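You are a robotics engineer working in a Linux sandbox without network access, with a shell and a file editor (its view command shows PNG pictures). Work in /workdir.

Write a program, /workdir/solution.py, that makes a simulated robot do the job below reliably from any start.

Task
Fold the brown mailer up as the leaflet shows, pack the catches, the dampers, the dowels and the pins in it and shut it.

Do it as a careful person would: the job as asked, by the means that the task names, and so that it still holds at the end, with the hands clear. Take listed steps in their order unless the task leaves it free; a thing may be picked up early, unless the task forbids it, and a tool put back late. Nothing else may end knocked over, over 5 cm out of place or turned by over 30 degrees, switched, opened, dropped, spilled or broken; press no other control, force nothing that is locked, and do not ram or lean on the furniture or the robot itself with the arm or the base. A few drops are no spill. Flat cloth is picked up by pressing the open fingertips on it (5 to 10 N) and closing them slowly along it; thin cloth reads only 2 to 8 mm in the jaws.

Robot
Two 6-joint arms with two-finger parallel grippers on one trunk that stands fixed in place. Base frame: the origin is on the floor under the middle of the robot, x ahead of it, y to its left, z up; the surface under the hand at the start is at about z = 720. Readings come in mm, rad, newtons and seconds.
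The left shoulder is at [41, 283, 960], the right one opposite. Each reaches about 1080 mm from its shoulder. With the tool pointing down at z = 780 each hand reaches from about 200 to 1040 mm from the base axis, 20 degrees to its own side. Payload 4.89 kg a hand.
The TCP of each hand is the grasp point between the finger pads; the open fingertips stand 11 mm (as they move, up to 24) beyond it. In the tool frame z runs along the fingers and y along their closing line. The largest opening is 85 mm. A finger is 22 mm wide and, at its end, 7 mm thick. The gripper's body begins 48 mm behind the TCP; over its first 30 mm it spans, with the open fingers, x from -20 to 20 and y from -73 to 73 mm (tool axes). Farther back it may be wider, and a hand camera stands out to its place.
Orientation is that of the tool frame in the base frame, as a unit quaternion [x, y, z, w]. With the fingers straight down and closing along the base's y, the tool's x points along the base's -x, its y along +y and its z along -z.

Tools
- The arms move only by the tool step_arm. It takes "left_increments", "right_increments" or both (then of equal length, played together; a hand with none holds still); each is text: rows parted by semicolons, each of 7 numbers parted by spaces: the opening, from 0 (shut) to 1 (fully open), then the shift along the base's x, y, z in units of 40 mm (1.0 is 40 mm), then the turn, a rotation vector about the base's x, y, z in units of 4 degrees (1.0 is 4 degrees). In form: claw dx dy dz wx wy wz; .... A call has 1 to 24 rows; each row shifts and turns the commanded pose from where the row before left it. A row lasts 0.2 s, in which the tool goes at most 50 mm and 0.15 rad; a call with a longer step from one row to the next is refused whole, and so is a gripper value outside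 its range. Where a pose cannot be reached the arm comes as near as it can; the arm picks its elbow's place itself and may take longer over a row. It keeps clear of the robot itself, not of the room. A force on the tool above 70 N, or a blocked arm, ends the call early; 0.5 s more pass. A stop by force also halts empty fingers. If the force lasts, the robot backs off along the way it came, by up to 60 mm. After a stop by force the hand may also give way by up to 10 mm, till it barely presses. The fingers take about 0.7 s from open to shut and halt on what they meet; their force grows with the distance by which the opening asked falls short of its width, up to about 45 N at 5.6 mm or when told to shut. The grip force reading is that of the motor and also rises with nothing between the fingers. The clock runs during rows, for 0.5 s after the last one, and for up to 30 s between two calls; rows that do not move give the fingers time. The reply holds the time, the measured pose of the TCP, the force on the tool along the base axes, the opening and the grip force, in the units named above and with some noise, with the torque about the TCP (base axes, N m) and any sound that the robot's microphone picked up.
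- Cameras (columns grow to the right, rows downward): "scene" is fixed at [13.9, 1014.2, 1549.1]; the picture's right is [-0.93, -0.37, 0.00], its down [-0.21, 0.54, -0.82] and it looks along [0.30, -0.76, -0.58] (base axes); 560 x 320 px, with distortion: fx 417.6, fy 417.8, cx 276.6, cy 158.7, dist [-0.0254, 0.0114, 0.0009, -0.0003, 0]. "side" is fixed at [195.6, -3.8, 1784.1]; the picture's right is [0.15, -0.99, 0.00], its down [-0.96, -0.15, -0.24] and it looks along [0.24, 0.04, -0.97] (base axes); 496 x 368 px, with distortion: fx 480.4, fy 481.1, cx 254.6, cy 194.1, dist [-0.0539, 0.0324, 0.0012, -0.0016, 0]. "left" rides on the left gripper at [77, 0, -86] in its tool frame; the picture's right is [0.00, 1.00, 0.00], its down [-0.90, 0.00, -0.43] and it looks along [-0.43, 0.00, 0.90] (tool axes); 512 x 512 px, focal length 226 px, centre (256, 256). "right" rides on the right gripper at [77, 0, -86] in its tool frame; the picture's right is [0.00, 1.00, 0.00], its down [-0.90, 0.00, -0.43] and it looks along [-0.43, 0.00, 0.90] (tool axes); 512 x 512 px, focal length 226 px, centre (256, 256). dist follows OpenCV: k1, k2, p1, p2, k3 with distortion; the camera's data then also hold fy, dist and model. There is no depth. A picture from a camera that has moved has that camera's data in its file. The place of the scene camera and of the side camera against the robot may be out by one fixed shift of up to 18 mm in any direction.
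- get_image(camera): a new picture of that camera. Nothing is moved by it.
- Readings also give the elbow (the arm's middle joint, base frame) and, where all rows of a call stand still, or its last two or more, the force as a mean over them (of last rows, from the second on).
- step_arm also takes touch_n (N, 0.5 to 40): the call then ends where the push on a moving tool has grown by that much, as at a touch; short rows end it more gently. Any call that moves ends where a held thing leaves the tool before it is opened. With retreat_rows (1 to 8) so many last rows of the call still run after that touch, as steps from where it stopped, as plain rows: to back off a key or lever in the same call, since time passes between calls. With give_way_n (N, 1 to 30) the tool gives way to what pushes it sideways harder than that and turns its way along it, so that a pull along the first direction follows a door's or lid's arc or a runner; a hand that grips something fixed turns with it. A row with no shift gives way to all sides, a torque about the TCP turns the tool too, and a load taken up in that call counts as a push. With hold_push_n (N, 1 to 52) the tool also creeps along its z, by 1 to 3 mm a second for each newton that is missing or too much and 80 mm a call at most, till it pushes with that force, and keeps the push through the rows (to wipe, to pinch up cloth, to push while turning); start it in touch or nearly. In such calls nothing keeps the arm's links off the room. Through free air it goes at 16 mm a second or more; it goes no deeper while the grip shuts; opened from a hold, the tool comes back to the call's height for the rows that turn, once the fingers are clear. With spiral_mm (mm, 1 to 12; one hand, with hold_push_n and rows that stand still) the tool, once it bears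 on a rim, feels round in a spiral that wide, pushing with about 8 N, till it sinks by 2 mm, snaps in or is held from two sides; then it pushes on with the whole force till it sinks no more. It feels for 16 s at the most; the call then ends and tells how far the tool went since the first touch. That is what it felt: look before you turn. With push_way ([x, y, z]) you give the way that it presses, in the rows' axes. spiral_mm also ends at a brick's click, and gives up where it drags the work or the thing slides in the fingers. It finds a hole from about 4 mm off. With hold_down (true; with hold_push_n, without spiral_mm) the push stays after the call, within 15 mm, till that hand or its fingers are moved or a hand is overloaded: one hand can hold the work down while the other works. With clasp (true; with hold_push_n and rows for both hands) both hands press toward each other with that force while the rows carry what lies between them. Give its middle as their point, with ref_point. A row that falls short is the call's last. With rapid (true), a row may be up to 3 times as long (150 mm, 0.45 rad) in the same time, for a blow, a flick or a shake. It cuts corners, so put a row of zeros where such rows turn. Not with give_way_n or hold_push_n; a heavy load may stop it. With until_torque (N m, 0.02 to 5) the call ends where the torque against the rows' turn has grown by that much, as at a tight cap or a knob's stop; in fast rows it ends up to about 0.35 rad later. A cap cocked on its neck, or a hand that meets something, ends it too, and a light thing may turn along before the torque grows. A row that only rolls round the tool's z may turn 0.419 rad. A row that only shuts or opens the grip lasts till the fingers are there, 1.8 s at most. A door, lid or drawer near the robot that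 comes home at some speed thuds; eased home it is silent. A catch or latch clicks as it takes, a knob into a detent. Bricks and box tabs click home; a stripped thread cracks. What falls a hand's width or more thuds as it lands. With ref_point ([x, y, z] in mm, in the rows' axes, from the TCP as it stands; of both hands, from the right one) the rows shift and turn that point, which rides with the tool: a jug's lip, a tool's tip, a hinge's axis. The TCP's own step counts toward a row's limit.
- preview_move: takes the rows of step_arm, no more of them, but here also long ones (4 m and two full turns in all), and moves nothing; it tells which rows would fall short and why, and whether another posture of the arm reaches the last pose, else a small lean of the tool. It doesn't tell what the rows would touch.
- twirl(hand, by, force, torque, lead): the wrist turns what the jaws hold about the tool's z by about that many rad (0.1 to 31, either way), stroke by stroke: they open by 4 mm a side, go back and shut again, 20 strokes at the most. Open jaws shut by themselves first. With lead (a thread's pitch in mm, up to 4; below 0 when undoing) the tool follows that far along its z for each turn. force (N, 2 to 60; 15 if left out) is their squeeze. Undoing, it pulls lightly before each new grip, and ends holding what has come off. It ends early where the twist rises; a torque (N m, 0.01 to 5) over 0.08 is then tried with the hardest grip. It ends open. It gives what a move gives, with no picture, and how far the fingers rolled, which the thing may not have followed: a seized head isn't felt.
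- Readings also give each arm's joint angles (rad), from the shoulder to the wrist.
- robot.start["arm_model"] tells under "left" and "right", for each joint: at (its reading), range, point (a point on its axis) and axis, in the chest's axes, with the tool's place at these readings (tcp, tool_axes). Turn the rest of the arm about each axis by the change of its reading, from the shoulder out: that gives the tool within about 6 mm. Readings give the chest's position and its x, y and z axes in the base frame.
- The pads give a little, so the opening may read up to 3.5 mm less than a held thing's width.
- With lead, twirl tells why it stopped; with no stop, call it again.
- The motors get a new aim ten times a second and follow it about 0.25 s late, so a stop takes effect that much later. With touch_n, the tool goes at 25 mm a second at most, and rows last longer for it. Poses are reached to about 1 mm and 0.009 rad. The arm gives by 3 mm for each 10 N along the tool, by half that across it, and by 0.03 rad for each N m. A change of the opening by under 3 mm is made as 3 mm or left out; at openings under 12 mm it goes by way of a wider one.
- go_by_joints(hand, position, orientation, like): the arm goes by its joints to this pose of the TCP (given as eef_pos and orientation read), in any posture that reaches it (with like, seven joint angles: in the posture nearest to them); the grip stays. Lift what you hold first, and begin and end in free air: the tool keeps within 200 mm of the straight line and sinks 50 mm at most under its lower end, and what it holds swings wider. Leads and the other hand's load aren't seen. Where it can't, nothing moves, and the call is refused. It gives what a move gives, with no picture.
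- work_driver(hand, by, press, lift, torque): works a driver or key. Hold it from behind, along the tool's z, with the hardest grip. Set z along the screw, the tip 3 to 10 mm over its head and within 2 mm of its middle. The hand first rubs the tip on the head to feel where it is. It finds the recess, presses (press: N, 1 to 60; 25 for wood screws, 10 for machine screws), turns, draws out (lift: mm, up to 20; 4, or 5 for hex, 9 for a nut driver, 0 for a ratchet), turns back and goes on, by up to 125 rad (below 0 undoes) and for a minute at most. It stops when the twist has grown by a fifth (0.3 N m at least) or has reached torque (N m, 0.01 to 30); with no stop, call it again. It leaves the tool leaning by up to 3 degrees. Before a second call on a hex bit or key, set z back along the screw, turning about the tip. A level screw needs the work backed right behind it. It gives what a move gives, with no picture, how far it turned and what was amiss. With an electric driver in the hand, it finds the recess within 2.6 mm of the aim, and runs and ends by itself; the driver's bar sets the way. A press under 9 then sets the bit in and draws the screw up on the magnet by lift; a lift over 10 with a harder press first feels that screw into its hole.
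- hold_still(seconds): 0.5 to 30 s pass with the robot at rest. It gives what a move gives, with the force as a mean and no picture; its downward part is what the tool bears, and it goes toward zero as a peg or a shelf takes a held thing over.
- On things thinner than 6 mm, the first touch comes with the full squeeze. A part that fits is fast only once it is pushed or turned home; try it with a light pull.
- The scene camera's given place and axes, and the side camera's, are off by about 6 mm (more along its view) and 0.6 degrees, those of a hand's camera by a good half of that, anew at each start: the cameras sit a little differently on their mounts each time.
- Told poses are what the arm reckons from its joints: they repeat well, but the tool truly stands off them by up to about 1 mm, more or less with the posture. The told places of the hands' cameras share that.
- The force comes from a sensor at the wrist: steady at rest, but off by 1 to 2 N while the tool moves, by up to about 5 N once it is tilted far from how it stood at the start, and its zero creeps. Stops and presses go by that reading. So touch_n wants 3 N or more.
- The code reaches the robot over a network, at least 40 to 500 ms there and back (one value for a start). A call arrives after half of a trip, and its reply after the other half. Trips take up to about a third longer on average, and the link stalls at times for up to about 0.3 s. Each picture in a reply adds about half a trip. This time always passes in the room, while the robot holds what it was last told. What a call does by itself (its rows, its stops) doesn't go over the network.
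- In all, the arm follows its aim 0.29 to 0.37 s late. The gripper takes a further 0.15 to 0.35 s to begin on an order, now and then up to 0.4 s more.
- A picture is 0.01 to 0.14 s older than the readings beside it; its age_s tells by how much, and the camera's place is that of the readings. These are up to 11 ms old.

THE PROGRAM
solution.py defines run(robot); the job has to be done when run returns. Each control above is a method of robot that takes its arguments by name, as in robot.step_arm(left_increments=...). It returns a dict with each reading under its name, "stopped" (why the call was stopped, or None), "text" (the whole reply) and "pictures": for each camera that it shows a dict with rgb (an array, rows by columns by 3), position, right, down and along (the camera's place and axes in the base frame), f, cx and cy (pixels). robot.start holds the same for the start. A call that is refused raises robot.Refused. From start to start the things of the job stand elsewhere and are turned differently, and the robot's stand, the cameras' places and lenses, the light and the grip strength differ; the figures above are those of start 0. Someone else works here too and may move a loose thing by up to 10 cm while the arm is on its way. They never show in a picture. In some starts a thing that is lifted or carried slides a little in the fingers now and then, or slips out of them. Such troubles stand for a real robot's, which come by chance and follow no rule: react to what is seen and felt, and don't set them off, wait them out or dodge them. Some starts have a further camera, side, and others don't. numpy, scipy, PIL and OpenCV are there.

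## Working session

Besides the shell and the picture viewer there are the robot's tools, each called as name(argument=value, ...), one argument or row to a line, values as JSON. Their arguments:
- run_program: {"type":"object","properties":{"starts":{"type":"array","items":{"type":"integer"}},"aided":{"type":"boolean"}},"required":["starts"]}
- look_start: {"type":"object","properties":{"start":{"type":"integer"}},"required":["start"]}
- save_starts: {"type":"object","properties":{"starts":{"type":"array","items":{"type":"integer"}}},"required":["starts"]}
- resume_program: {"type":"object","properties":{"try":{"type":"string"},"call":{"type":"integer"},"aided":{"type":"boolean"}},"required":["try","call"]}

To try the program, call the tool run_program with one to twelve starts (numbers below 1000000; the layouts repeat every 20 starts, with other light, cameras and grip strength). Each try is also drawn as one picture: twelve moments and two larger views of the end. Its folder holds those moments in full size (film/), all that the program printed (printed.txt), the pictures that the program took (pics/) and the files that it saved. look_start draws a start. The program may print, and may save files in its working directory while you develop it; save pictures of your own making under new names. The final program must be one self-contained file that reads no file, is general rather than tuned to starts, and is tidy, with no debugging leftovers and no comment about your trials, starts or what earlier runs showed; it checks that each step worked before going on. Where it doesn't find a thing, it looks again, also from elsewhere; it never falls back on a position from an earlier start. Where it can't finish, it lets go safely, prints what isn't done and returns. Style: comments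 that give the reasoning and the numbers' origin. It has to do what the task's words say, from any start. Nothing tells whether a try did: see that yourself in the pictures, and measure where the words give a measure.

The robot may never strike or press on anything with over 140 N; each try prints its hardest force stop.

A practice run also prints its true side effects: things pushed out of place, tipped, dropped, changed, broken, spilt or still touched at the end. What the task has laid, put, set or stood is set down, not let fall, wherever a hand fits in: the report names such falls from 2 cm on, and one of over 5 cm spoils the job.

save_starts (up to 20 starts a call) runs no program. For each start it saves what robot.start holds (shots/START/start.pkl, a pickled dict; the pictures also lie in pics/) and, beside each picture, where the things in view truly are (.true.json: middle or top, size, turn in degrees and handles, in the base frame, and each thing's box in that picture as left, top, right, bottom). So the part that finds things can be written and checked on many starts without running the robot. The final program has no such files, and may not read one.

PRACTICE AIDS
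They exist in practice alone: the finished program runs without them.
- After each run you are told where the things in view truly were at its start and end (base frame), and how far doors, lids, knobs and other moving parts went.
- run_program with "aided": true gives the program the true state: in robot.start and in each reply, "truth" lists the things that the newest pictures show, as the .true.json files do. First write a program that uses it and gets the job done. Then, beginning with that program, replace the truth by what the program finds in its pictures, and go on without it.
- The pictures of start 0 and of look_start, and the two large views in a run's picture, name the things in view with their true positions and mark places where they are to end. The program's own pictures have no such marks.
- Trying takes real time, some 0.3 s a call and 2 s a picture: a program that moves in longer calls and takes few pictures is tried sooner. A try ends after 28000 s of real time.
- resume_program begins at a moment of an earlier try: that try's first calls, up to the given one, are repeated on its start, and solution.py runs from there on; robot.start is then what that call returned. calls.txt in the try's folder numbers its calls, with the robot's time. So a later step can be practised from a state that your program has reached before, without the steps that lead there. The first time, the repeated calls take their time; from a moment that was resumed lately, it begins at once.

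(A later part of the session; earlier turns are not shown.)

```bash
cd /workdir; cat src/d_fold.py
```

```text
# ---------------------------------------------------------------- folding, packing and shutting

HINGE = vec(54, BOARD / 2)    # (y, z) of the back wall's crease
LID_HINGE = vec(54, 56.6)     # the lid's crease, once the back wall stands
SKIN = BALL + BOARD / 2       # from the middle of a fingertip to the middle of the board that it touches
PUSH = 45                     # the x at which the lid is pushed: near the hand that holds, or the mailer would turn
GRIP = 25                     # the x at which the front wall is taken: clear of its thumb notch
HOLD = 35                     # the same where the other hand works inside the mailer, and needs room


def front_edge(back, front=0):
    """The front wall's edge while the back wall lies flat and the two creases stand at these angles."""
    return vec(GRIP, *(HINGE + polar(108, 180 - back) + polar(55, 180 - back - front)))


class Job(Scene):
    """The steps of the leaflet. Each is written for the right side, and mirrored by the hand's side s."""

    def angle(self, name, side=None): return self.state.get((name, side) if side else name, 0)
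    def locked(self, s): return self.angle('inner', s) == 90

    def recognise(self, shots, state, folded):
        """Fit the mailer to the pictures, beginning with this state, and keep the result if they bear it out."""
        cards = [shot.card for shot in shots]
        # Creases that are held or locked at exactly 90 degrees stay so; the others may be off by a few.
        slack = {**PLACE, **{name: 4 for name in MAILER.panels if name != 'floor' and state.get(name) != 90}}
        state = fit(MAILER, state, slack, shots, cards, (12, 6))[0]
        for name in folded:
            state[name] = scan_fold(shots, state, name, range(0, 126, 5))
        state, tally = fit(MAILER, state, slack, shots, cards, (7, 4, 3), .3 * (len(shots) - 1))
        trace(self, 'look', tally, shots, state)  #D
        if agreement(tally) > .6:
            self.state = state
        return agreement(tally) > .6

    def look(self, folded=(), hands=None):
        """Find the mailer anew with the free hands. folded gives the angles expected of creases just worked."""
        hands = hands or [hand for hand in self.hands if hand is not self.holder]
        expected = {**self.state, **dict(folded)}
        # At the first place the camera stands over the mailer's middle line, and sees past the ears of both walls.
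        for x, y, z, lean in ((200, 77, 190, 30), (180, 40, 290, 15)):
            for hand in hands:
                hand.to(self.box, (hand.side * x, y, z), -90, (hand.side * lean, 0), 0, END).wait()
            self.rig.run()
            shots = self.rig.shoot(*hands)
            # If it isn't where it was, someone may have moved it by up to 100 mm.
            if (self.recognise(shots, expected, folded)
                    or self.recognise(shots, search_mailer(shots, expected, 140, 50), folded)):
                return shots
        raise Snag('the mailer is not where and as it should be')

    def press(self, hand, place, spin, lean, newtons):
        """Bear down on a place with the shut fingers. The arm gives by 1 mm for 3 N along the tool, or 6 N across."""
        box, place = self.box, vec(*place)
        hand.to(box, place + (0, 0, 20), spin, lean, 0, TIP).wait(3).run().tare()
        hand.to(box, place + (0, 0, 9), speed=25).to(box, place + (0, 0, 2), speed=6).rest()
        for _ in range(5):
            x, y, z = hand.force(box)
            if abs(z - newtons) < 3 and math.hypot(x, y) < 2.5:
                break
            hand.by(box, (x / 6, y / 6, (z - newtons) / 3) if z > 2 else (0, 0, -4), speed=6).rest()
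        rep(hand, box, 'press')  #D
        need(hand.force(box)[2] > newtons / 2 and hand.at(box)[2] > place[2] - 2, 'found nothing to press on')

    def pinched(self, hand, what):
        """Check that the jaws hold one layer of board: not none, and not two."""
        if hand.width > 1.5 * BOARD:
            hand.wait(4).run()                                # the fingers may have begun late
        rep(hand, self.box, what)  #D
        need(BOARD - 1.2 < hand.width < 2 * BOARD - .5, 'did not get hold of the ' + what)

    # ------------------------------------------------------------ the back and front walls

    def lift_front(self):
        """Nothing gets under flat board. So one hand pins the back wall, and a pad of the other lifts the front edge
        by friction, far enough to leave the crease between them bent."""
        box, hand, w = self.box, self.right, 60
        self.left.to(box, (GRIP - 10, 72, 80), 180, (-30, 0), 0, TIP)
        hand.to(box, (GRIP, -117, 80), 0, (0, -4), w, (0, w / 2 + BALL, reach(w) - BALL)).run()
        self.press(self.left, (GRIP - 10, 72, BOARD), 180, (-30, 0), 20)
        hand.to(box, (GRIP, -117, 9)).wait(3).run().tare()
        hand.to(box, (GRIP, -117, 1.8), speed=5).rest()
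        z = hand.at(box)[2] - 1
        rep(hand, box, 'table')  #D
        # With the tip pressed on the table, so that it can't ride over, feel for the edge at -109.
        for y in np.arange(-114, -102, .7):
            if hand.to(box, (GRIP, y, z), speed=5).rest().force(box)[1] < -7:
                break
        rep(hand, box, 'edge')  #D
        # The push grows to about 14 N as the crease stiffens, and the pad leans back to stay under the edge.
        for back in np.interp(np.arange(1, 31), range(0, 31, 6), (0, 2, 6, 12, 18, 25)):
            inward = y + 109 + np.interp(back, (2, 20), (0, 5))
            place = front_edge(back, min(.45 * back, 9)) + (0, *polar(inward, -1.2 * back)) + (0, 0, z - .5)
            hand.to(box, place, lean=(0, -np.interp(back, (.5, 6), (4, 34))), speed=12, rate=15)
        hand.rest()
        rep(hand, box, 'lifted')  #D
        need(hand.force(box)[1] < -4, 'the front edge slipped off the finger')
        hand.to(box, (GRIP, -130, 30), speed=40)

    def fold_back(self):
        """Fold the back wall upside down: wall and lid stay on the table, and the floor is turned over them."""
        if self.stands:
            return
        self.lay_out()
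        self.lift_front()
        box, hand, w = self.box, self.right, 50
        hand.to(box, (GRIP, -122, 14), 0, (0, -34), w, (0, w / 2, reach(w) - 12), 60)
        for back in range(4, 56, 3):
            hand.to(box, front_edge(back, 3), speed=50)
        # The fingers go 63 mm in, past the front wall onto the floor, so that the front crease is held flat.
        hand.to(box, front_edge(55), lean=(0, -35), point=(0, (w - BOARD) / 2, 24 - 63), speed=40)
        hand.to(box, front_edge(55), w=14, point=(0, (14 - BOARD) / 2, 24 - 63), steps=4).wait()
        hand.to(box, front_edge(55), w=0, point=(0, 0, 24 - 63), steps=2).wait(4).run()
        self.pinched(hand, 'floor')
        self.left.by(box, (0, 0, 12), speed=30).by(box, (-80, 40, 40)).to(box, (-300, 0, 200), -90, (0, 0)).run()
        # 135 degrees is as far as it goes, for the ears then meet the sides. That needs room from the leaflet.
        hand.to(box, (GRIP, 54, 1), lean=(0, 0), point=(0, 0, 124)).to(box, (GRIP, -20, 1), speed=60)
        hand.to(box, (GRIP, -20, .5), lean=(0, 45), rate=25).rest()
        self.pinched(hand, 'floor')
        hand.to(box, (GRIP, -20, 1.5), lean=(0, 0)).to(box, (GRIP, 54, 1.5), speed=60)
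        # Take hold of the front wall alone, and lay the floor down by it: the back wall and the lid rise.
        hand.wait(3, 16).settle().to(box, (GRIP, 54, 109.5), point=(0, 0, 44), speed=60).wait(5, 0).run()
        self.pinched(hand, 'front wall')
        for back in range(85, -1, -5):
            lean = 0, np.interp(back, (0, 50, 90), (-10, -40, 0))
            hand.to(box, (GRIP, *(HINGE + polar(108, 180 - back))), lean=lean, speed=60)
        # With the floor on the table, tilting the hand bends the front wall to 135 degrees too.
        stand = self.stand
        hand.to(stand, (GRIP, -54, 2), 0, (0, 0), speed=60).to(stand, (GRIP, -54, .5), lean=(0, 45), rate=25).wait()
        hand.to(stand, (GRIP, -54, .5), lean=(0, 0)).rest()
        self.pinched(hand, 'front wall')
        self.holder = hand
        self.state.update(stand.state, front=90)
        self.look({'back': 65})
        need(self.stands, 'the back wall does not stand')

    def pinch_front(self, hand):
        """Hold the mailer by its front wall, upright and pressed lightly on the table."""
        box, s = self.box, hand.side
        hand.to(box, (s * HOLD, -62, 95), -90 + 90 * s, (s * 15, 0), 44, END).settle()
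        hand.to(box, (s * HOLD, -59, 22), speed=60).to(box, (s * HOLD, -54, 22), w=0, steps=5).wait()
        hand.by(box, (0, 0, -.7)).rest()
        self.pinched(hand, 'front wall')
        self.holder, self.state['front'] = hand, 90

    def astray(self, distance, angle):
        box, stand = self.box, self.stand
        return math.dist(box.origin, stand.origin) > distance or abs(wrap(box.yaw - stand.yaw)) > angle

    def hold_front(self, hand):
        """Make this hand the holder, and bring the mailer back to its stand if it has wandered."""
        if self.holder is hand:
            return
        if self.holder:
            self.let_go()
        self.pinch_front(hand)
        s, stand = hand.side, self.stand
        if self.astray(15, 4):
            hand.to(stand, (s * HOLD, -54, 21.5), -90 + 90 * s, (s * 15, 0), speed=50, rate=15).rest()
            self.state.update(stand.state)
            self.look()

    def let_go(self, next_holder=None):
        """Let go of the front wall. It springs back to 68 degrees, unless a locked side holds its ear."""
        hand, self.holder = self.holder, next_holder
        hand.point = vec(*END)
        hand.wait(4, 36).settle().by(self.box, (hand.side * 15, -5, 80))
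        hand.to(self.box, (hand.side * 220, -20, 200), -90, (0, 0)).run()
        self.look({'front': 88 if self.locked(1) else 68})

    def fetch_back(self):
        """Return the open tray to its stand if it has been moved: farther off, the leaning hands run out of reach."""
        if self.astray(35, 8) and self.angle('lid') < 30:
            self.hold_front(self.right)
            self.let_go()

    # ------------------------------------------------------------ the ears and the sides

    def fold_ears(self, hand):
        """Wipe both ears of one side round to 165 degrees with the shut fingers, so that they stay square.

        An ear that stood out farther would overhang the side and bear it down. With a lean of 50 degrees the hand's
        upper knuckle passes 20 mm outside the lid's wing."""
        s = hand.side
        for t, name in ((-1, 'front ear'), (1, 'back ear')):
            if self.angle(name, s) < 55:
                self.hold_front(hand.other)
                box, wall = self.box, 90 if t < 0 else self.angle('back')
                hand.to(box, (s * 210, t * 90, 70), -90, (s * 50, 0), 0, KNOB).settle().to(box, (s * 133, t * 88, 24))
                # The finger's middle goes round 34 mm from the ear's crease and 14 behind its face; the wall may lean.
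                for a in np.linspace(-10, 165, 19):
                    u, v = polar(34, a) + polar(14, a - 90)
                    hand.to(box, (s * (95 + u), t * (54 + (20 * cos(wall) - v) / sin(wall)), 24), speed=40)
                hand.wait().to(box, (s * 72, t * 8, 30), speed=80).to(box, (s * 100, t * 8, 85), speed=100)
                hand.to(box, (s * 200, t * 8, 85))
        self.look({('front ear', s): 88, ('back ear', s): 88})
        need(min(self.angle('front ear', s), self.angle('back ear', s)) >= 55, 'an ear is not folded in')

    def raise_side(self, hand):
        """The holder lifts the front edge, and the back edge stays down. That lets a finger under a side.

        Pushed up to 95 degrees, the side keeps about 40: enough to get the jaws round it later."""
        s, holder = hand.side, hand.other
        if self.angle('outer', s) > 31:
            return
        self.hold_front(holder)
        box, y = self.box, -34
        hand.to(box, (s * 245, y, 50), -90, (s * 45, 0), 0, KNOB).settle().to(box, (s * 235, y, 13), speed=60).run()
        # 42 mm leave 30 under the side, for a finger that is 22 high. The wall tilts along, to spare its crease,
        # and the mailer comes forward, to keep the sinking lid off the leaflet.
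        crease, lift, tilt = vec(0, -54, 0), vec(0, -8, 42), vec(-10, 0, 0)
        holder.by(box, lift, speed=50).swing(box, crease + lift, tilt).rest()
        peek(self, 'rock'); rep(holder, box)  #D
        hand.to(box, (s * 198, y, 15), speed=60).run()
        holder.swing(box, crease + lift, -tilt).by(box, -lift, speed=50)
        hand.wait(3)
        for a in range(15, 96, 5):
            x, z = (98, BOARD / 2) + polar(92, a) + polar(11.3, a - 90)
            hand.to(box, (s * x, y, z), speed=50)
        hand.wait().to(box, (s * 200, y, 110), speed=80).run()
        self.look({('outer', s): 40})
        need(self.angle('outer', s) > 31, 'a side wall has not risen')

    def hold_lid(self, hand):
        """Take the sagging lid by its flap and bring it upright, and the back wall with it."""
        box, s, x = self.box, hand.side, hand.side * 50
        y, z = box.into(MAILER.outlines(self.state)[list(MAILER.panels).index('flap')][4])[1:] - HINGE
        sag = math.degrees(math.atan2(z, y))
        print('sag', sag)  #D

        def on_lid(r, a): return (x, *(HINGE + polar(r, a)))

        # The flap ends 210 mm from the back wall's crease. The open jaws come over it, draw it up, and shut on the lid.
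        hand.to(box, (s * 200, 60, 260), -90 + 90 * s, (0, 10), 60, END)
        hand.to(box, on_lid(235, sag), lean=(0, 15)).settle()
        hand.to(box, on_lid(180, sag), speed=80).to(box, on_lid(175, 75), speed=60)
        hand.to(box, on_lid(150, 75), w=30, steps=4).to(box, on_lid(150, 75), w=0, steps=4).wait(3)
        hand.swing(box, (0, *HINGE), (15, 0, 0)).rest().tare().by(box, (0, 0, -4), speed=6).rest()
        self.pinched(hand, 'lid')
        self.state.update(back=89, lid=0, flap=0)

    def span(self, hand, inner, outer, steps):
        """Put the ends of the two pads at these places."""
        s, jaw = hand.side, vec(*outer) - inner
        w, skew = np.linalg.norm(jaw), math.degrees(math.atan2(-jaw[1], jaw[0]))
        lean = polar(math.degrees(math.asin(-jaw[2] / w)), -skew) * (s, 1)
        return hand.to(self.box, (inner + jaw / 2) * (s, 1, 1), -90 - s * skew, lean, w, (0, 0, reach(w)), steps=steps)

    def roll_side(self, hand, lid_hand=None):
        """One finger pushes the side up and its inner wall over the ears; the other then backs the outer wall.

        The ears pass under the wall's top only if the front and the back wall both are upright. On the first side
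        the other hand has to hold the back, so the jaws stand skew and the outer pad pushes the front corner home."""
        s, box = hand.side, self.box
        need(self.angle('outer', s) > 28, 'the side has sunk')
        y, jaw = -10, vec(56, 0, -16)
< truncated lines 259-296 >
...n(hand, vec(inner, y, z), (outer, y, z), steps).wait(2 * (z == 6))
        hand.wait(5, 0).run()
        rep(hand, box, 'clamp'); peek(self, 'clamp')  #D
        need(7 < hand.width < 12.5, 'the inner wall has not come down')      # outer wall, ear, inner wall: 9 mm

    def press_top(self, hand, x, y):
        """Press a rolled wall down by 7 mm, or 20 N, to click its tabs into their slots. The hand leans off the lid."""
        box, x = self.box, hand.side * x
        hand.to(box, (x, y, 72), -90, (0, -8 if y < 0 else -20), 0, END).wait(3).settle().tare()
        hand.to(box, (x, y, 61), speed=20).to(box, (x, y, 51), speed=5).rest()
        rep(hand, box, 'top')  #D
        hand.by(box, (0, 0, 25), speed=60).run()

    def lock_side(self, hand):
        """Roll a side in and press it home. Its two tabs reach their slots only while the front wall is upright."""
        s, other = hand.side, hand.other
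        if self.locked(s):
            return
        self.raise_side(hand)
        clicks = self.rig.clicks
        if self.locked(-s):
            self.hold_front(other)
            self.roll_side(hand)
        else:
            self.hold_front(hand)
            self.hold_lid(other)
            self.let_go(other)
            self.roll_side(hand, other)
            self.holder = None
            other.wait(4, 40).settle().by(self.box, (0, 0, 75)).to(self.box, (-s * 120, -62, 230), lean=(-s * 15, 0))
            self.pinch_front(other)
        hand.point = vec(*END)
        hand.wait(6, 14).wait(2, 24).settle().by(self.box, (0, 0, 66))
        # The tabs click 8 degrees short of square; a second press, a little aside on the narrow top, seats the wall.
        for k, (x, y) in enumerate(((93, -10), (95, 5), (93.5, 22), (93.5, -28))):
            if k < 2 or self.rig.clicks < clicks + 2:
                self.press_top(hand, x, y)
                peek(self, 'top')  #D
        hand.to(self.box, (s * 200, -10, 130))
        need(self.rig.clicks >= clicks + 2, 'the tabs have not clicked home')
        self.state.update({(name, s): 90 for name in ('outer', 'top', 'inner', 'front ear', 'back ear')})
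        self.look({'back': 88})

    # ------------------------------------------------------------ the cartons

    def put_in(self, hand, carton):
        """The cartons lie in one layer, two by two. Open fingers don't fit between them and the walls, so each is
        let go with the fingertips just over its neighbours, 8 mm above the floor."""
        box, (x, y) = self.box, carton.slot
        u, v, z = hand.aim(box)
        if not carton.base:
            # Low over the table, and round the wings, which reach out to 133.
            s = math.copysign(1, u)
            if v > 0:
                hand.to(box, (s * max(abs(u), 235), v, z)).to(box, (s * 230, 0, z), -90, (0, -15))
            if v > 0 or abs(u) > 165:
                hand.to(box, (s * 165, -15, z), -90, (0, -15))
        hand.by(box, (0, 0, WALL + 20 - z), speed=100).to(box, (x, y - 6, WALL + 20), -90, (0, -15), speed=235)
        if fault(self, hand, carton): return  #D
        need(self.carry(hand.to(box, (x, y, 50), speed=60), carton), 'lost the ' + carton.name)
        hand.to(box, (x, y, 19.5), speed=20).wait().run(touch_n=6)
        rep(hand, box, 'put')  #D
        hand.wait(4, carton.length + 4).settle().by(box, (0, -20, 80))

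    def lay_flat(self, hand, carton):
        """Set a carton that stands on an end or a side down beside the mailer, tilted so far that it settles flat."""
        box, x, z = self.box, hand.side * 230, WALL + carton.height
        hand.by(box, (0, 0, z - hand.aim(box)[2]), speed=100).to(box, (x, 0, z), -90, (0, -15))
        hand.to(box, (x, 0, 70), lean=(0, 45)).to(box, (x, 0, 50), speed=60)
        need(self.carry(hand, carton), 'lost the ' + carton.name)
        hand.to(box, (x, 0, 16), speed=20).wait().run(touch_n=4)
        hand.wait(4, min(carton.span + 20, 85)).settle().by(box, (0, 0, 80))

    def topple(self, hand, carton):
        """Stroke inward over a side wall. That lays down a carton that stands or leans there: a tall one is pushed,
        and one that is level with the wall is dragged by its top, 18 mm till it tips."""
        box, (x, y, _) = self.box, self.box.into(carton.frame.origin)
        s, y, z = math.copysign(1, x), np.clip(y, -36, 24), np.clip(carton.top, 54, WALL + 1)
        hand.to(box, (s * 135, y, 130), -90, (0, -15), 0, END).settle().to(box, (s * 135, y, WALL + 6), speed=80).run()
        hand.to(box, (s * 83, y, WALL + 6), speed=25).to(box, (s * 82, y, z + 1.5), speed=6)
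        hand.to(box, (s * 50, y, z - 1), speed=15).to(box, (s * 35, y, 44), speed=15).wait().run(touch_n=25)
        hand.by(box, (0, 0, 80))

    def make_room(self, hand, carton):
        """Shift the mailer away from a carton that has come to lie too near it for the hand."""
        shift = -math.copysign(80, self.box.into(carton.frame.origin)[0])
        self.rise(hand).run()
        self.stand = Frame(*self.box.out((shift, 0, 0))[:2], -90)
        self.hold_front(hand.other)
        self.let_go()

    def seated(self, carton):
        """Does it lie flat in its slot? 9 mm off, it would come under a wing or the flap."""
        off = self.box.into(carton.frame.origin)[:2] - carton.slot
        square = abs(sin(carton.frame.yaw - self.box.yaw)) < .25
        return carton.height == carton.HEIGHT and square and np.abs(off).max() < 9

    def pack(self, carton):
        """Bring a carton to its slot, from wherever and however it lies, and see it there."""
        if self.holder:
            self.let_go()
        self.fetch_back()
        taken = False
        for _ in range(6):
            hand = self.spot(carton)
            # One that has fallen in is set down anew. If the fingers can't get at it, it may stay if it lies low.
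            if carton.base == BOARD and (taken and self.seated(carton) or carton.tries > 1 and carton.top < 45):
                if carton.name in NEW: print(self.box.into(SEEN[carton.name]['centre']) - (*carton.slot, 0), SEEN[carton.name]['tilt'])  #D
                hand.to(self.box, (hand.side * 230, -30, 190), -90, speed=220, rate=40)
                return
            approach = (self.hand_balls(self.grip_frame(carton), 15, (0, 0, carton.grip + z)) for z in (0, 52))
            if not carton.base and not all(map(self.clears_mailer, approach)):
                self.make_room(hand, carton)
                continue
            carton.tries += carton.base == BOARD
            self.look(hands=[hand.other])
            taken = self.take(hand, carton, 15)
            if taken:
                (self.put_in if carton.height == carton.HEIGHT else self.lay_flat)(hand, carton)
            elif carton.base:
                self.topple(hand, carton)
        raise Snag('the %s do not come to their place' % carton.name)

    # ------------------------------------------------------------ the lid

    def fold_wing(self, hand, gap):
        """The front finger wipes the wing round, and the jaws then clamp it back against the lid, to this gap."""
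        box, s, w, z = self.box, hand.side, 40, 112
        hand.to(box, (s * 200, 100, 190), -90 + 90 * s, (s * 55, 0), w, (0, 0, reach(w))).settle()
        hand.to(box, (s * 120, 95, z))
        for a in range(-10, 101, 10):
            x, y = (87, 54 + w / 2 + BALL) + polar(30, -a) + polar(10, 90 - a)
            hand.to(box, (s * x, y, z), speed=40)
        hand.wait().to(box, (s * 58, 49, z), speed=40).wait().to(box, (s * 58, 42.5, z), w=26, steps=3).wait()
        hand.to(box, (s * 58, 54 + BOARD / 2 - max(gap, BOARD) / 2, z), w=gap, steps=5).wait(4).run()
        rep(hand, box, 'wing')  #D
        need(hand.width < 14, 'a wing does not fold back')    # doubled back, lid and wing are 8 to 10 mm thick

    def fold_lid(self):
        """The wings go to 170 degrees, to stand square. The flap gets 112: its spring then keeps the lid shut."""
        left, right = self.hands
        self.look({'lid': self.angle('lid')})
        self.fetch_back()
        box = self.box
        # The flap is folded second, so if it is bent the right wing is too, and then needs no hold on the lid.
        straight = self.angle('flap') < 20
        if straight:
            up = polar(1, self.angle('back') + self.angle('lid'))
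            left.to(box, (-120, 40, 260), 180, (-15, 0), 50, END).to(box, (-40, *(LID_HINGE + 195 * up))).settle()
            left.to(box, (-10, *(LID_HINGE + 130 * up)), speed=80).to(box, (-10, 54, 148), speed=60)
            left.wait(6, 0).by(box, (0, 0, -1.5)).rest()
            self.pinched(left, 'lid')
        self.fold_wing(right, 0)
        if straight:
            left.wait(4, 40).settle().by(box, (-25, 0, 95)).run()
        # The right hand's clamp now holds the lid and bears the mailer down, while the left wipes the flap forward.
        right.by(box, (0, 0, -1.5))
        left.to(box, (0, 85, 250), 180, (-15, 0), 0, TIP).settle().to(box, (0, 70, 197), speed=80)
        for a in range(0, 113, 8):
            left.to(box, (0, *((54, 161.2) + polar(36, 90 + a) + polar(SKIN, a))), speed=30)
        left.wait().to(box, (0, 10, 240), speed=80).to(box, (-200, 60, 250))
        self.fold_wing(left, 10)
        for hand in self.hands:
            hand.wait(4, 24)
        self.rig.run()
        for hand in self.hands:
            hand.wait()
        self.rig.run()
        for hand in self.hands:
            hand.resync().by(box, (hand.side * 82, 0, 57), speed=80)
        self.look({('wing', -1): 95, ('wing', 1): 100, 'flap': 55})
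        need(min(self.angle('wing', -1), self.angle('wing', 1)) > 84, 'a wing would meet its wall')
        need(self.angle('flap') > 35, 'the flap is not bent')

    def square_wing(self, hand):
        """The right wing was clamped hard to hold the lid, and has kept 104 degrees. Its crease is stiff enough to stay
        where a fingertip, which comes in under the flap, puts it."""
        box, z = self.box, 108
        x, y = (87, 54) + polar(36, -95) - (6.5 + BOARD / 2, 0)      # 6.5: half of the shut fingertips
        hand.to(box, (0, -30, 200), -90, (-35, -35)).to(box, (55, 15, z)).to(box, (x, y, z), speed=20).wait(3)
        hand.to(box, (55, 15, z), speed=60).to(box, (0, -25, 225))

    def straddle(self, hand, slope, flap, **how):
        """Put the fingertips on the lid and on the flap, 30 mm to either side of their crease."""
        crease = LID_HINGE + polar(104.6, 180 - slope)
        a = crease + polar(30, -slope) + polar(SKIN, 90 - slope)
        b = crease + polar(30, 180 - slope + flap) + polar(SKIN, 90 - slope + flap)
        w, lean = np.linalg.norm(a - b) - 2 * BALL, slope - flap / 2
        return hand.to(self.box, (PUSH, *(a + b) / 2), 180, (0, lean), w, (0, 0, reach(w) - BALL), **how)

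    def shut(self):
        """One hand holds the mailer down. The other lowers the lid, with the flap bent to 113 degrees, at which its
        edge passes 8 mm behind the front wall. slope is the lid's angle over the tray."""
        self.fetch_back()
        box, hand = self.box, self.left
        slope = min(90, 180 - self.angle('back') - self.angle('lid'))

        def push_lid(slope, lean, above=0, **how):
            place = LID_HINGE + polar(74.6, 180 - slope) + polar(SKIN, 90 - slope) + polar(above, 90 - lean)
            far_tip = 0, hand.w / 2 + BALL, reach(hand.w) - BALL
            return hand.to(box, (PUSH, *place), 180, (0, lean), point=far_tip, **how)

        tucked = slope < 28                                   # lower than that, the flap's edge is inside already
        if not tucked:
            self.right.to(box, (200, -30, 150), -90, (40, 0), 0, TIP)
            hand.to(box, (-120, 0, 235), -90, (-20, 0), 0, END)
            self.press(self.right, (94.5, -30, WALL), -90, (40, 0), 18)
        if slope > 80:
            self.square_wing(hand)
        hand.to(box, (-100, 20, 240), 180, (0, 10), 80, END)
        lean = min(25, slope)
        push_lid(slope + 3, lean, 190 - 1.2 * slope).settle()
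        push_lid(slope + 3, lean, 15, speed=80)
        if not tucked:
            # The far finger first draws the lid forward: at the upright lid a straddling hand would be out of reach.
            for slope in np.linspace(slope, min(slope, 56), 12):
                push_lid(slope, lean, speed=40)
            self.straddle(hand, slope, 45, steps=6).wait()
            self.straddle(hand, slope, 70, steps=3).wait()
            self.straddle(hand, slope - 2, 92, steps=4).wait(3)
            self.straddle(hand, slope - 4, 113, steps=4).wait(4).run()
            peek(self, 'bent'); rep(hand, box)  #D
            need(hand.width < hand.w + 2.5, 'the flap does not bend')
            for slope in np.linspace(slope - 6, 22, 10):
                self.straddle(hand, slope, 113, steps=1 if slope > 40 else 2)
            hand.rest()
            peek(self, 'in'); rep(hand, box)  #D
            need(hand.at(box)[2] - hand.aim(box)[2] < 3.5, 'the flap has not entered')
            # The holding finger overhangs its wall by 2 or 3 mm, and would be in the way of the lid's edge.
            self.right.by(box, (0, 0, 8), speed=30).by(box, (60, 0, 60)).run()
            peek(self, 'free'); rep(hand, box)  #D
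        # From here the finger on the lid pushes alone.
        for slope in np.linspace(slope - 1, 0, 8):
            push_lid(slope, 0, speed=20, rate=25)
        hand.wait().by(box, (0, 0, -3), speed=5).rest()
        rep(hand, box, 'shut')  #D
        hand.by(box, (0, 0, 60), speed=40).run()
        shots = self.look({'flap': 89, 'lid': 89})
        if self.angle('lid') > 70:
            self.state['lid'] = lid_angle(shots, self.state)
        print('lid', self.angle('lid'))  #D
        need(self.angle('lid') > 87, 'the lid does not stay shut')

    # ------------------------------------------------------------ after a snag

    def release(self):
        """Let go of whatever is held, and draw both hands back and up. A carton is set down first."""
        self.holder = None
        for hand in self.hands:
            hand.path, hand.point = [], vec(*END)
        for hand in self.hands:
            hand.resync()
            if hand.width > 45 and self.rig.last[hand.name + '_grasp_force'] > 12:
                hand.by(BASE, (0, 0, min(0, 4 - hand.aim(BASE)[2])), speed=20).wait().run(touch_n=6)
            hand.wait(5, min(hand.width + 16, 85) if hand.width > 1 else 0).settle()
            if hand.aim(BASE)[2] < 170:
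                hand.by(BASE, -60 * hand.R[:, 2], speed=60)   # back along the fingers, out from under any overhang
            self.rise(hand, 80).run()

    def recover(self):
        """Clear the hands, and see how things stand."""
        self.release()
        if self.stands:
            loose = {name: angle for name, angle in self.state.items() if name in MAILER.panels and 20 < angle != 90}
            self.look({'front': 88 if self.locked(1) else 68, **loose})
        elif self.bench:
            self.review()
```

```bash
cd /workdir; sed -n 250,300p src/d_fold.py; cat src/e_main.py; cat src/z_dev.py; cat dev/probe.py; cat dev/pv.py dev/pp.py
```

```text
    def roll_side(self, hand, lid_hand=None):
        """One finger pushes the side up and its inner wall over the ears; the other then backs the outer wall.

        The ears pass under the wall's top only if the front and the back wall both are upright. On the first side
        the other hand has to hold the back, so the jaws stand skew and the outer pad pushes the front corner home."""
        s, box = hand.side, self.box
        need(self.angle('outer', s) > 28, 'the side has sunk')
        y, jaw = -10, vec(56, 0, -16)
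        inner, w = vec(228, y, 110), np.linalg.norm(jaw)
        hand.to(box, (inner + jaw / 2) * (s, 1, 1), -90, (s * 16, 0), w, (0, 0, reach(w))).settle()
        self.span(hand, vec(228, y, 26), (228, y, 26) + jaw, 5)
        # The side reaches 114 mm from its crease. The inner finger's sloping back pushes it up from below that edge.
        for a in range(24, 91, 3):
            if a > 45:
                # The outer finger swings clear of the front wall, which leans out by 25 mm, or else of the side.
                y, jaw = (y - 17 / 15, jaw + vec(-45, -65, -20) / 15) if lid_hand else (y, jaw + vec(14, 0, -10) / 15)
            offset = np.interp(a, (30, 90), (14, 19)), np.interp(a, (30, 90), (-18, -26))
            x, z = (98, BOARD / 2) + polar(114, a) + offset
            self.span(hand, vec(x, y, z), (x, y, z) + jaw, 2 if a == 24 else 1)
        # Once the outer wall stands against the ears, the inner wall turns on about the wall's top.
        for a in range(95, 136 if lid_hand else 171, 5):
            radius, behind = np.interp(a, (90, 135, 170), (33, 30, 37)), np.interp(a, (90, 135, 170), (19, 12, 5))
            x, z = (95, 56.6) + polar(radius, a) + polar(behind, a - 90)
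            inner = vec(x, y, z)
            self.span(hand, inner, inner + jaw, 1)
        hand.wait()
        if lid_hand:
            self.span(hand, inner + (0, 19, 0), (91, -56, 46), 10).rest()
            self.span(hand, vec(70, 0, 66), (92.4, -57, 44), 8).rest()
            self.span(hand, vec(64, -4, 42), (92.6, -57.5, 40), 6).rest()
            peek(self, 'deeper'); rep(hand, box)  #D
            # The outer pad, 22 mm wide, rolls round the corner till the jaws are square to the wall.
            for skew, along, z in ((50, -5, 32), (40, 1, 30), (30, 7, 30), (15, 13, 30), (0, 19, 30)):
                out = polar(1, -skew)
                outer = (99.35, -55) + polar(along, 90 - skew) - (.5 + max(0, along - 11) * sin(skew) / cos(skew)) * out
                inner = outer - out * (outer[0] + 11 * sin(skew) - 74) / cos(skew)
                self.span(hand, vec(*inner, z), (*outer, z), 4)
            y = -36
        else:
            self.span(hand, inner, (99, y, 49), 5).wait(4)
            self.span(hand, vec(64, y, 42), (99, y, 40), 6).rest()
            rep(hand, box, 'deeper')  #D
            self.span(hand, vec(74, y, 30), (99, y, 30), 4)
        # The tabs drag on the floor for the last 20 degrees, so the inner wall is pushed home by its lower edge.
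        for inner, outer, z, steps in ((65, 100, 12, 5), (65, 100, 6, 3), (80, 99.5, 6, 6), (91.5, 98, 6, 6)):
            self.span(hand, vec(inner, y, z), (outer, y, z), steps).wait(2 * (z == 6))
        hand.wait(5, 0).run()
        rep(hand, box, 'clamp'); peek(self, 'clamp')  #D
        need(7 < hand.width < 12.5, 'the inner wall has not come down')      # outer wall, ear, inner wall: 9 mm



# ---------------------------------------------------------------- the job

def succeeds(name, *actions):
    """Whatever goes wrong, be it a failed check or a refused call, the hands must still get to let go."""
    try:
        for action in actions:
            action()
    except Exception as trouble:
        print('%s: %s' % (name, trouble))
        if not isinstance(trouble, Snag): print('EXC', traceback.format_exc()[-700:])  #D
        print('SNAG'); JOB[0].rig.shoot(); JOB[0].rig.robot.get_image(camera='scene'); peek(JOB[0], 'snag')  #D
        return False
    return True


def run(robot):
    robot = Spy(robot)  #D
    job = Job(robot)
    left, right = job.hands
    steps = [('finding the things', job.survey),
             ('laying the blank ready', job.lay_out),
             ('raising the back and front walls', job.fold_back),
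             ('folding the left ears', partial(job.fold_ears, left)),
             ('folding the right ears', partial(job.fold_ears, right)),
             ('raising the right side', partial(job.raise_side, right)),
             ('raising the left side', partial(job.raise_side, left)),
             ('locking the right side', partial(job.lock_side, right)),
             ('locking the left side', partial(job.lock_side, left)),
             *[('packing the ' + carton.name, partial(job.pack, carton)) for carton in job.cartons],
             ('folding the wings and the flap', job.fold_lid),
             ('shutting the lid', job.shut)]
    first = restore(job); JOB.append(job)  #D
    for k, (name, step) in enumerate(steps):
        if k < first: continue  #D
        checkpoint(job, k, name)  #D
        if k >= STOP: return  #D
        # Each step skips what is done already, so it can simply be begun again.
        if not (succeeds(name, step) or any(succeeds(name, job.recover, step) for _ in range(RETRIES))):
            succeeds('letting go', job.release)
            print('Not done: ' + ', '.join(name for name, _ in steps[k:]))
            return
    print('The mailer is folded, packed and shut.')

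# ================================================================ DEV
import pickle, base64, zlib, time, traceback
_log = open('log.txt', 'w')
def print(*a):
    _log.write(' '.join(('%.1f' % x if isinstance(x, float) else str(x)) for x in a) + '\n'); _log.flush()
np.set_printoptions(suppress=True, precision=1, linewidth=200)
JOB = []; SIDE = [True]; CALLS = [0]; SEEN = {}; NEW = set(); AIDED = [False]; NPIC = [0]
class Spy:
    def __init__(self, robot): self.robot = robot; self.start = robot.start; self.Refused = robot.Refused
    def step_arm(self, **k): CALLS[0] += 1; NEW.clear(); return self.robot.step_arm(**k)
    def get_image(self, **k):
        CALLS[0] += 1; r = self.robot.get_image(**k); t = r.get('truth') or []
        for x in (t['things'] if isinstance(t, dict) else t): SEEN[x['name']] = x; NEW.add(x['name']); AIDED[0] = True
        return r
def note(r):
    odd = [l for l in r['text'].split('\n') if l and not l.startswith(('t:', 'left_', 'right_', 'chest', 'left joints', 'right joints', 'stops so'))]
    if odd: print('NOTE #%d' % CALLS[0], re.sub(r'; the commanded pose.*?("|\')', '', str(odd)).replace('the force on the tool changed by as much as was asked', 'touch').replace('stopped in row ', 'r')[:160])
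def short(n): return ''.join(w[0] for w in n.replace('brown mailer ', '').split()).upper()
def abbr(k): return k[0].upper() + k[1] if isinstance(k, str) else 'LR'[k[1] > 0] + ''.join(w[0] for w in k[0].split())
def true_pose():
    a = []; b = []
    for (n, k), p in TRUTHPTS.items():
        t = SEEN.get(('brown mailer ' + n).strip())
        if t and t['name'] in NEW and ((n, k) == ('', 'centre') or k == 'pivot' and n.endswith(('outer wall', 'front wall', 'back wall')) or FLAT[0]):
            q = t['handles'][0] if k == 'h' else t[k]; a.append(complex(*p)); b.append(complex(*q[:2]))
    m = SEEN.get('brown mailer')
    if len(a) < 3: return m and m['name'] in NEW and (*m['centre'][:2], m['yaw'])
    a = np.array(a); b = np.array(b); r = ((b - b.mean()) * np.conj(a - a.mean())).sum(); r /= abs(r); o = b.mean() - r * a.mean()
    return o.real, o.imag, np.degrees(np.angle(r))
FLAT = [True]; LASTEST = {}; LASTTRU = {}
def trace(job, tag, tally, shots, state=None):
    q = state or job.state; FLAT[0] = not any(v for k, v in q.items() if k not in ('x', 'y', 'yaw'))
    t = true_pose() if AIDED[0] else None
    err = t and vec(*Frame(*t).into(Frame.of(q).origin)[:2], wrap(q['yaw'] - t[2]))
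    est = ' '.join('%s%.0f' % (abbr(k), v) for k, v in q.items() if k not in ('x', 'y', 'yaw') and abs(v) > 6 and v != 90 and abs(v - LASTEST.get(k, 0)) > 5); LASTEST.update(q)
    tru = ' '.join('%s%.0f' % (short(n), SEEN[n]['now']) for n in sorted(NEW) if abs(SEEN[n].get('now', 0) - LASTTRU.get(n, 0)) > 3); LASTTRU.update({n: SEEN[n].get('now', 0) for n in NEW})
    print('#%d' % CALLS[0], tag, vec(q['x'], q['y'], q['yaw']), 'ag %.2f' % agreement(tally), '' if err is None else err, est, tru and '| ' + tru)
    ims = []
    for sh in shots[-4:]:
        im = sh.rgb.copy(); im[~sh.seen] = im[~sh.seen] * .7 + (0, 0, 40)
        for o in MAILER.outlines(q): cv2.polylines(im, [np.round(16 * np.clip(sh.project(o), -2000, 2000)).astype('i4')], True, (0, 255, 255), 1, cv2.LINE_AA, 4)
        ims.append(im[:400])
    cv2.imwrite('fit_%03d.jpg' % CALLS[0], np.hstack(ims)[:, :, ::-1])
    pickle.dump((q, [(sh.hand.name, sh.hand.mount, sh.hand.grey, sh.position, sh.axes, sh.f, cv2.imencode('.png', sh.rgb)[1], np.packbits(sh.seen)) for sh in shots], {n: SEEN[n] for n in NEW}), open('fit_%03d.pkl' % CALLS[0], 'wb'))
def trace_carton(job, c, tag=""):
    t = SEEN.get(c.name) if c.name in NEW else None
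    print('#%d' % CALLS[0], tag + c.name, 'top %g' % c.top, job.box.into(c.frame.origin)[:2].round(), round(wrap(c.state['yaw'] - job.box.yaw)), 'q %.2f %.2f' % c.quality, vec(*c.frame.into(t['centre']), wrap(t['yaw'] - c.state['yaw']), t['tilt']) if t else '')
def rep(h, X, tag=''):
    print('  ' + h.name[0], tag, h.at(X) - h.aim(X), 'F', h.force(X).round(), h.width)
def dump(o):
    if isinstance(o, (Hand, Frame, Table, Carton)): return (type(o).__name__, {k: dump(v) for k, v in vars(o).items() if k not in ('rig', 'label', 'probes')})
    return o
def checkpoint(job, i, name):
    print('== %d' % i, name, 'at call', CALLS[0])
    d = {k: dump(v) for k, v in vars(job).items() if k not in ('rig', 'left', 'right', 'hands', 'cartons', 'holder')}
    pickle.dump((CALLS[0], d, [dump(h) for h in job.hands], [c.state for c in job.cartons], job.holder and job.holder.name), open('cp_%d.pkl' % i, 'wb'))
def restore(job):
    if not RESUME: SIDE[0] = 'side' in job.rig.last['pictures']; return 0
    try: job.rig.robot.robot.get_image(camera='side'); CALLS_EXTRA = 1
    except job.rig.robot.Refused: SIDE[0] = False; CALLS_EXTRA = 0
    AIDED[0] = 'truth' in job.rig.last
    def make(o):
        if isinstance(o, tuple) and o and o[0] in ('Frame', 'Table'):
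            x = object.__new__(globals()[o[0]]); vars(x).update({k: make(v) for k, v in o[1].items()}); return x
        return o
    CALLS[0], d, hands, cs, holder = pickle.loads(zlib.decompress(base64.b64decode(RESUME[1])))
    vars(job).update({k: make(v) for k, v in d.items() if k != 'packed'}); CALLS[0] += CALLS_EXTRA
    for h, (_, v) in zip(job.hands, hands): vars(h).update(v)
    for c, s in zip(job.cartons, cs): c.state = s
    job.holder = holder and getattr(job, holder)
    return RESUME[0]
def peek(job, tag, *cams):
    if not AIDED[0]: return
    job.rig.run()
    for c in cams or ('side', 'scene'):
        if c != 'side' or SIDE[0]: job.rig.robot.get_image(camera=c)
    FLAT[0] = job.state.get('back', 0) < 5; t = true_pose()
    print('#%d' % CALLS[0], tag, 'brown mailer' in NEW and SEEN['brown mailer']['tilt'] or '', t and vec(*job.box.into((t[0], t[1], 720))[:2], wrap(t[2] - job.box.yaw)), ' '.join('%s%.0f' % (short(n), SEEN[n]['now']) for n in sorted(NEW) if abs(SEEN[n].get('now', 0) - LASTTRU.get(n, 0)) > 1.5)); LASTTRU.update({n: SEEN[n].get('now', 0) for n in NEW})
FAULT = {}; SKIP = [False]
def fault(job, hand, carton):
    if carton.name not in FAULT: return
    xf = FAULT.pop(carton.name); box = job.box
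    k = next(i for i, (p, R, w) in enumerate(hand.path) if abs(box.into(p + R @ hand.point)[0]) < 170 and box.into(p + R @ hand.point)[2] > 77)
    del hand.path[k + 1:]; hand.p, hand.R, _ = hand.path[k]; s = math.copysign(1, hand.aim(box)[0]); x, y = carton.slot
    hand.to(box, (s * xf, -15 + (y + 9) * (165 - xf) / (165 - abs(x)), 78), speed=100).rest()
    hand.wait(3, min(85, carton.length + 12)).settle()
    if not SKIP[0]: need(job.carry(hand, carton), 'lost (injected)')
    hand.to(box, (-hand.side * 50, -30, 150), -90 + 90 * hand.side, (0, 0), 0, END, rate=40).settle()
    job.rig.shoot(hand); peek(job, 'drop')
    t = SEEN[carton.name]; print('DROP', carton.name, xf, carton.name in NEW, box.into(t['centre']), t['tilt'], wrap(t['yaw'] - box.yaw))
    hand.to(box, (hand.side * 230, -30, 190), -90, speed=220, rate=40)
    return True
def margin(hand, poses):
    m = min(math.dist((p - 266 * R[:, 2])[:2], (60, -420 * hand.side)) for p, R, w in poses)
    if m < 297: print('TIGHT #%d' % (CALLS[0] + 1), hand.name, m)
def run(robot):
    f = open('log.txt', 'w'); seen = {}
    for k in ('eef_pos', 'width', 'grasp_force', 'ft_force'):
        f.write('%s %s %s\n' % (k, robot.start['left_' + k], robot.start['right_' + k]))
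    f.write(str([l for l in robot.start['text'].split('\n') if not l.startswith(('t:', 'left', 'right', 'chest'))]) + '\n')
    for c in ('scene', 'left', 'right', 'side'):
        try: r = robot.get_image(camera=c)
        except robot.Refused: continue
        t = r.get('truth') or []
        for x in (t['things'] if isinstance(t, dict) else t): seen[x['name']] = x
    f.write(' '.join('%s %.0f;' % (n.replace('brown mailer ', ''), x['now']) for n, x in sorted(seen.items()) if 'now' in x) + '\n')
    m = seen.get('brown mailer'); f.write(str(m and (m['centre'], m['yaw'], m['tilt'])) + '\n'); f.close()
import sys,cv2,numpy as np,glob
d=sorted(glob.glob('/workdir/runs/*'))[-1]; P=sorted(glob.glob(d+'/pics/*.png'))[-4:]
ims=[]
for p in P:
    i=cv2.imread(p)
    if 'scene' in p: i=i[40:240,130:400]
    if 'side' in p: i=i[40:300,120:400]
    ims.append(cv2.resize(np.clip(255*(i/255.)**.7,0,255).astype('u1'),(400*i.shape[1]//i.shape[0],400)))
cv2.imwrite('/tmp/w.png',np.hstack(ims)); print(P)
import sys,cv2,numpy as np
d='/workdir/runs/'+sys.argv[1]+'/pics/'; import glob
ims=[]
for k in sys.argv[2:]:
    i=np.clip(255*(cv2.imread(glob.glob(d+k+'_*.png')[0])[10:370,76:436]/255.)**.7,0,255).astype('u1'); cv2.putText(i,k,(4,18),0,.6,(255,255,255),2); ims.append(i)
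while len(ims)%4 and len(ims)>4: ims.append(0*ims[0])
cv2.imwrite('/tmp/w.png',np.vstack([np.hstack(ims[k:k+4]) for k in range(0,len(ims),4)]))
```

```bash
cd /workdir; cat src/a_base.py
```

```text
"""Fold the brown mailer as its leaflet shows, pack the four cartons in it and shut it.

Lengths are in mm, angles in degrees, forces in newtons. Most moves are given in the mailer's frame: its origin is the
middle of the floor panel, on the table; y runs toward the lid, x to the right of that. Everything is found with the
two hand cameras, which are close to the work. The sizes of the things and of the gripper were measured in pictures.

Folded card springs back: a crease keeps about 0.58 x (largest angle - 11). So each one is bent well past its goal.
Fingers meet hard things at 5 or 6 mm a second, since the arm is 0.3 s late and gives by only 1 mm for 3 N.
"""
import math
import re
from functools import partial

import cv2
import numpy as np
from scipy.spatial.transform import Rotation

RETRIES = 4                   # how often a step that has failed is begun anew
TABLE = 720.0                 # the height of the table top
BOARD = 2.7                   # the thickness of the mailer's board
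# Points of the tool frame by which moves are given.
END = (0, 0, 24)              # the end of the shut fingers
BALL = 3.0                    # the radius to which a fingertip is rounded
TIP = (0, 0, 24 - BALL)       # the middle of that rounding
KNOB = (0, 0, 15)             # the middle of the shut fingers, where they reach their full thickness


class Snag(Exception):
    """A move or a check has failed."""


def need(condition, complaint):
    if not condition:
        raise Snag(complaint)


def sin(a): return math.sin(math.radians(a))
def cos(a): return math.cos(math.radians(a))
def vec(*a): return np.array(a, float)
def polar(r, a): return vec(r * cos(a), r * sin(a))
def wrap(a): return (a + 180) % 360 - 180
def turn_z(a): return np.array([(cos(a), -sin(a), 0), (sin(a), cos(a), 0), (0, 0, 1)])


def attitude(spin, lean_x, lean_y):
    """The axes of a tool that points down with its camera toward azimuth spin, and then leans along x and y."""
    upright = np.column_stack([(cos(spin), sin(spin), 0), (sin(spin), -cos(spin), 0), (0, 0, -1)])
    return Rotation.from_rotvec(np.radians([-lean_y, lean_x, 0])).as_matrix() @ upright


def reach(opening):
    """How far the fingertips stand beyond the TCP. They swing on 57 mm links: 24 mm when shut, 11 mm when open."""
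    return math.sqrt(57 ** 2 - (opening / 2 - 6) ** 2) - 32.7


def hand_rods(opening):
    """Rods (one end, other end, radius) in the tool frame that cover the fingers, and those that cover the rest."""
    half, tip = opening / 2, reach(opening)
    fingers = [((0, 0, -62), (0, 0, -70), 24)]
    for s in (-1, 1):
        fingers += [((0, s * (half + 6), tip - 5), (0, s * (half + 6), tip - 38), 14),
                    ((0, s * (half + 14), tip - 46), (0, s * 46, -64), 20),
                    ((0, s * half, tip - 42), (0, s * 13, -60), 19)]
    return fingers, [((-30, 0, -102), (82, 0, -102), 30), ((0, 0, -130), (0, 0, -300), 56)]


def balls(rods, p, R):
    """The rods as rows of balls (middle, radius), with the tool at p and R."""
    return [(p + R @ middle, r) for a, b, r in rods for middle in np.linspace(a, b, int(2 * math.dist(a, b) / r) + 2)]


class Frame:
    """A place and heading on the table top."""

    def __init__(self, x, y, yaw):
        self.origin, self.yaw, self.R, self.state = vec(x, y, TABLE), yaw, turn_z(yaw), dict(x=x, y=y, yaw=yaw)

    @classmethod
    def of(cls, state): return cls(state['x'], state['y'], state['yaw'])

    def out(self, points): return self.origin + np.asarray(points, float) @ self.R.T
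    def into(self, points): return (np.asarray(points, float) - self.origin) @ self.R


BASE = Frame(0, 0, 0)


# ---------------------------------------------------------------- moving the arms

class Hand:
    """Collects a path of commanded poses, one for each row of 0.2 s, till it is run."""

    def __init__(self, rig, name, side):
        self.rig, self.name, self.side = rig, name, side      # side: the sign of the mailer's x on which it works
        self.path, self.angles, self.w, self.point = [], vec(180, 0, 0), self.width, vec(*END)
        self.zero = np.zeros(3)
        self.grey, self.mount = None, np.zeros(6)             # the table's colour in its camera; that camera's error
        self.resync()

    @property
    def width(self): return self.rig.last[self.name + '_width']

    @property
    def other(self): return self.rig.left if self is self.rig.right else self.rig.right

    def pose(self):
        last = self.rig.last
        return vec(*last[self.name + '_eef_pos']), Rotation.from_quat(last[self.name + '_orientation']).as_matrix()

    def resync(self):
        """Take the measured pose for the commanded one, as the robot does after a stop or on letting go of a load."""
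        self.p, self.R = self.sent = self.pose()
        return self.read_angles()

    def read_angles(self):
        """Work out spin and lean from the commanded attitude."""
        axis = np.cross([0, 0, 1], -self.R[:, 2])
        axis *= math.atan2(np.linalg.norm(axis), -self.R[2, 2]) / max(np.linalg.norm(axis), 1e-9)
        x = Rotation.from_rotvec(-axis).apply(self.R[:, 0])
        spin = self.angles[0] + wrap(math.degrees(math.atan2(x[1], x[0])) - self.angles[0])
        self.angles = vec(spin, math.degrees(axis[1]), -math.degrees(axis[0]))
        return self

    def step(self, p, R, w):
        self.p, self.R = p, R
        self.path.append((p, R, w))

    def to(self, frame, place, spin=None, lean=None, w=None, point=None, speed=150, rate=35, steps=None):
        """Take a point of the tool straight to a place; spin and lean are those of attitude(), in this frame.

        The opening w changes at once, or along the way if the number of steps is given."""
        w_before, start, goal = self.w, self.angles, self.angles.copy()
        if w is not None:
            self.w = w
        if point is not None:
            self.point = vec(*point)
        if spin is not None:
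            goal[0] = (spin + frame.yaw) % 360                # the wrist's range has its middle at 180
        if lean is not None:
            goal[1:] = frame.R[:2, :2] @ lean
        a, b = self.p + self.R @ self.point, frame.out(place)
        turn = abs(goal[0] - start[0]) + np.linalg.norm(goal[1:] - start[1:])
        n = steps or max(1, math.ceil(max(np.linalg.norm(b - a) / speed, turn / rate) / .2 - 1e-6))
        for k in range(1, n + 1):
            R = attitude(*(start + (goal - start) * k / n))
            opening = w_before + (self.w - w_before) * k / n if steps else self.w
            self.step(a + (b - a) * k / n - R @ self.point, R, opening)
        self.angles = goal
        return self

    def by(self, frame, shift, **how): return self.to(frame, self.aim(frame) + shift, **how)

    def swing(self, frame, pivot, turn, rate=20):
        """Turn the whole hand about a pivot by a rotation vector."""
        pivot, turn, p, R = frame.out(pivot), frame.R @ turn, self.p, self.R
        n = math.ceil(np.linalg.norm(turn) / (.2 * rate))
        for k in range(1, n + 1):
            part = Rotation.from_rotvec(turn * k / n, degrees=True).as_matrix()
            self.step(pivot + part @ (p - pivot), part @ R, self.w)
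        return self.read_angles()

    def wait(self, rows=2, w=None):
        if w is not None:
            self.w = w
        self.path += [(self.p, self.R, self.w)] * rows
        return self

    def run(self, **options):
        self.rig.run(**options)
        return self

    def rest(self):
        """Run the path and two more rows, in which the arm catches up."""
        return self.wait().run()

    def settle(self):
        """Come to rest, and go on from where the hand truly is."""
        return self.rest().resync()

    def rows(self, poses):
        """The text for step_arm, in its units of 40 mm and 4 degrees. A row makes up for the last one's rounding."""
        text = []
        for p, R, w in poses:
            shift = np.round((p - self.sent[0]) / 40, 3)
            twist = np.round(Rotation.from_matrix(R @ self.sent[1].T).as_rotvec(degrees=True) / 4, 3)
            turn = Rotation.from_rotvec(twist * 4, degrees=True).as_matrix()
            self.sent = self.sent[0] + shift * 40, turn @ self.sent[1]
            text.append(' '.join('%.3f' % v for v in (min(w / 85, 1), *shift, *twist)))
        return '; '.join(text)

    def aim(self, frame):
        """Where the path leaves the tool's point."""
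        return frame.into(self.p + self.R @ self.point)

    def at(self, frame):
        """Where the tool's point was last measured."""
        p, R = self.pose()
        return frame.into(p + R @ self.point)

    def raw_force(self):
        last = self.rig.last
        return vec(*last.get(self.name + '_mean force', last[self.name + '_ft_force']))

    def tare(self):
        """The sensor's zero creeps and shifts with the tool's tilt, so it is taken just before each touch."""
        self.zero = self.raw_force()
        return self

    def force(self, frame): return (self.raw_force() - self.zero) @ frame.R

    def can_reach(self, place, R):
        """Can the shut fingers' end be at this place and attitude? The lengths are those of the arm's model.

        The wrist has to keep 285 mm from the arm's base, the two long links span 817, and the last joint rolls the
        tool 175 degrees either way from the arm's own heading. All three get a margin."""
        wrist = place - 266 * R[:, 2] - (60, -420 * self.side, 960)
        radius = math.hypot(*wrist[:2])
        if radius < 305 or place[0] < 235:
            return False
        # The links move in an upright plane, 134 mm beside the wrist; a last link of 100 mm is square to the tool.
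        heading = math.degrees(math.atan2(wrist[1], wrist[0]) - self.side * math.asin(134 / radius))
        ahead = vec(*polar(1, heading), 0)
        lean = math.degrees(math.atan2(-R[:, 2] @ ahead, -R[2, 2]))
        roll = math.degrees(math.atan2(-R[1, 0], -R[0, 0])) - heading
        return np.linalg.norm((wrist @ ahead, wrist[2]) - polar(100, -lean)) < 795 and abs(roll) < 163


class Rig:
    """The robot with its two hands, its last reply and the number of clicks heard."""

    def __init__(self, robot):
        self.robot, self.last, self.clicks = robot, robot.start, 0
        self.hands = self.left, self.right = Hand(self, 'left', -1), Hand(self, 'right', 1)

    def run(self, carrying=False, **options):
        """Play the hands' paths together, 24 rows a call. A stop raises Snag, unless it is a touch as asked."""
        hands = [hand for hand in self.hands if hand.path]
        n = max((len(hand.path) for hand in hands), default=0)
        paths = {hand: hand.wait(n - len(hand.path)).path for hand in hands}
        for hand in hands:
            hand.path = []
        done = 0
        while done < n:
            for hand in hands: margin(hand, paths[hand][done:done + 24])  #D
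            rows = {hand.name + '_increments': hand.rows(paths[hand][done:done + 24]) for hand in hands}
            self.last = self.robot.step_arm(**rows, **options)
            note(self.last)  #D
            why, text = self.last['stopped'], self.last['text']
            self.clicks += sum(line.count('click') for line in text.splitlines() if line.startswith('heard'))
            if why and 'left the tool' in why and not carrying:
                # Card that slides off a finger counts as a thing lost; the rest of the path still holds.
                done += int(re.search(r'in row (\d+)', text).group(1)) - 1
                for hand in hands:
                    hand.sent = hand.pose()
            elif why or 'out of reach' in text:
                for hand in hands:
                    hand.resync()
                need(why and 'touch_n' in options, why or 'a pose was out of reach')
                return
            else:
                done += 24

    def shoot(self, *hands):
        return [Shot(hand, self.robot.get_image(camera=hand.name)['pictures'][hand.name])
                for hand in hands or self.hands]
```

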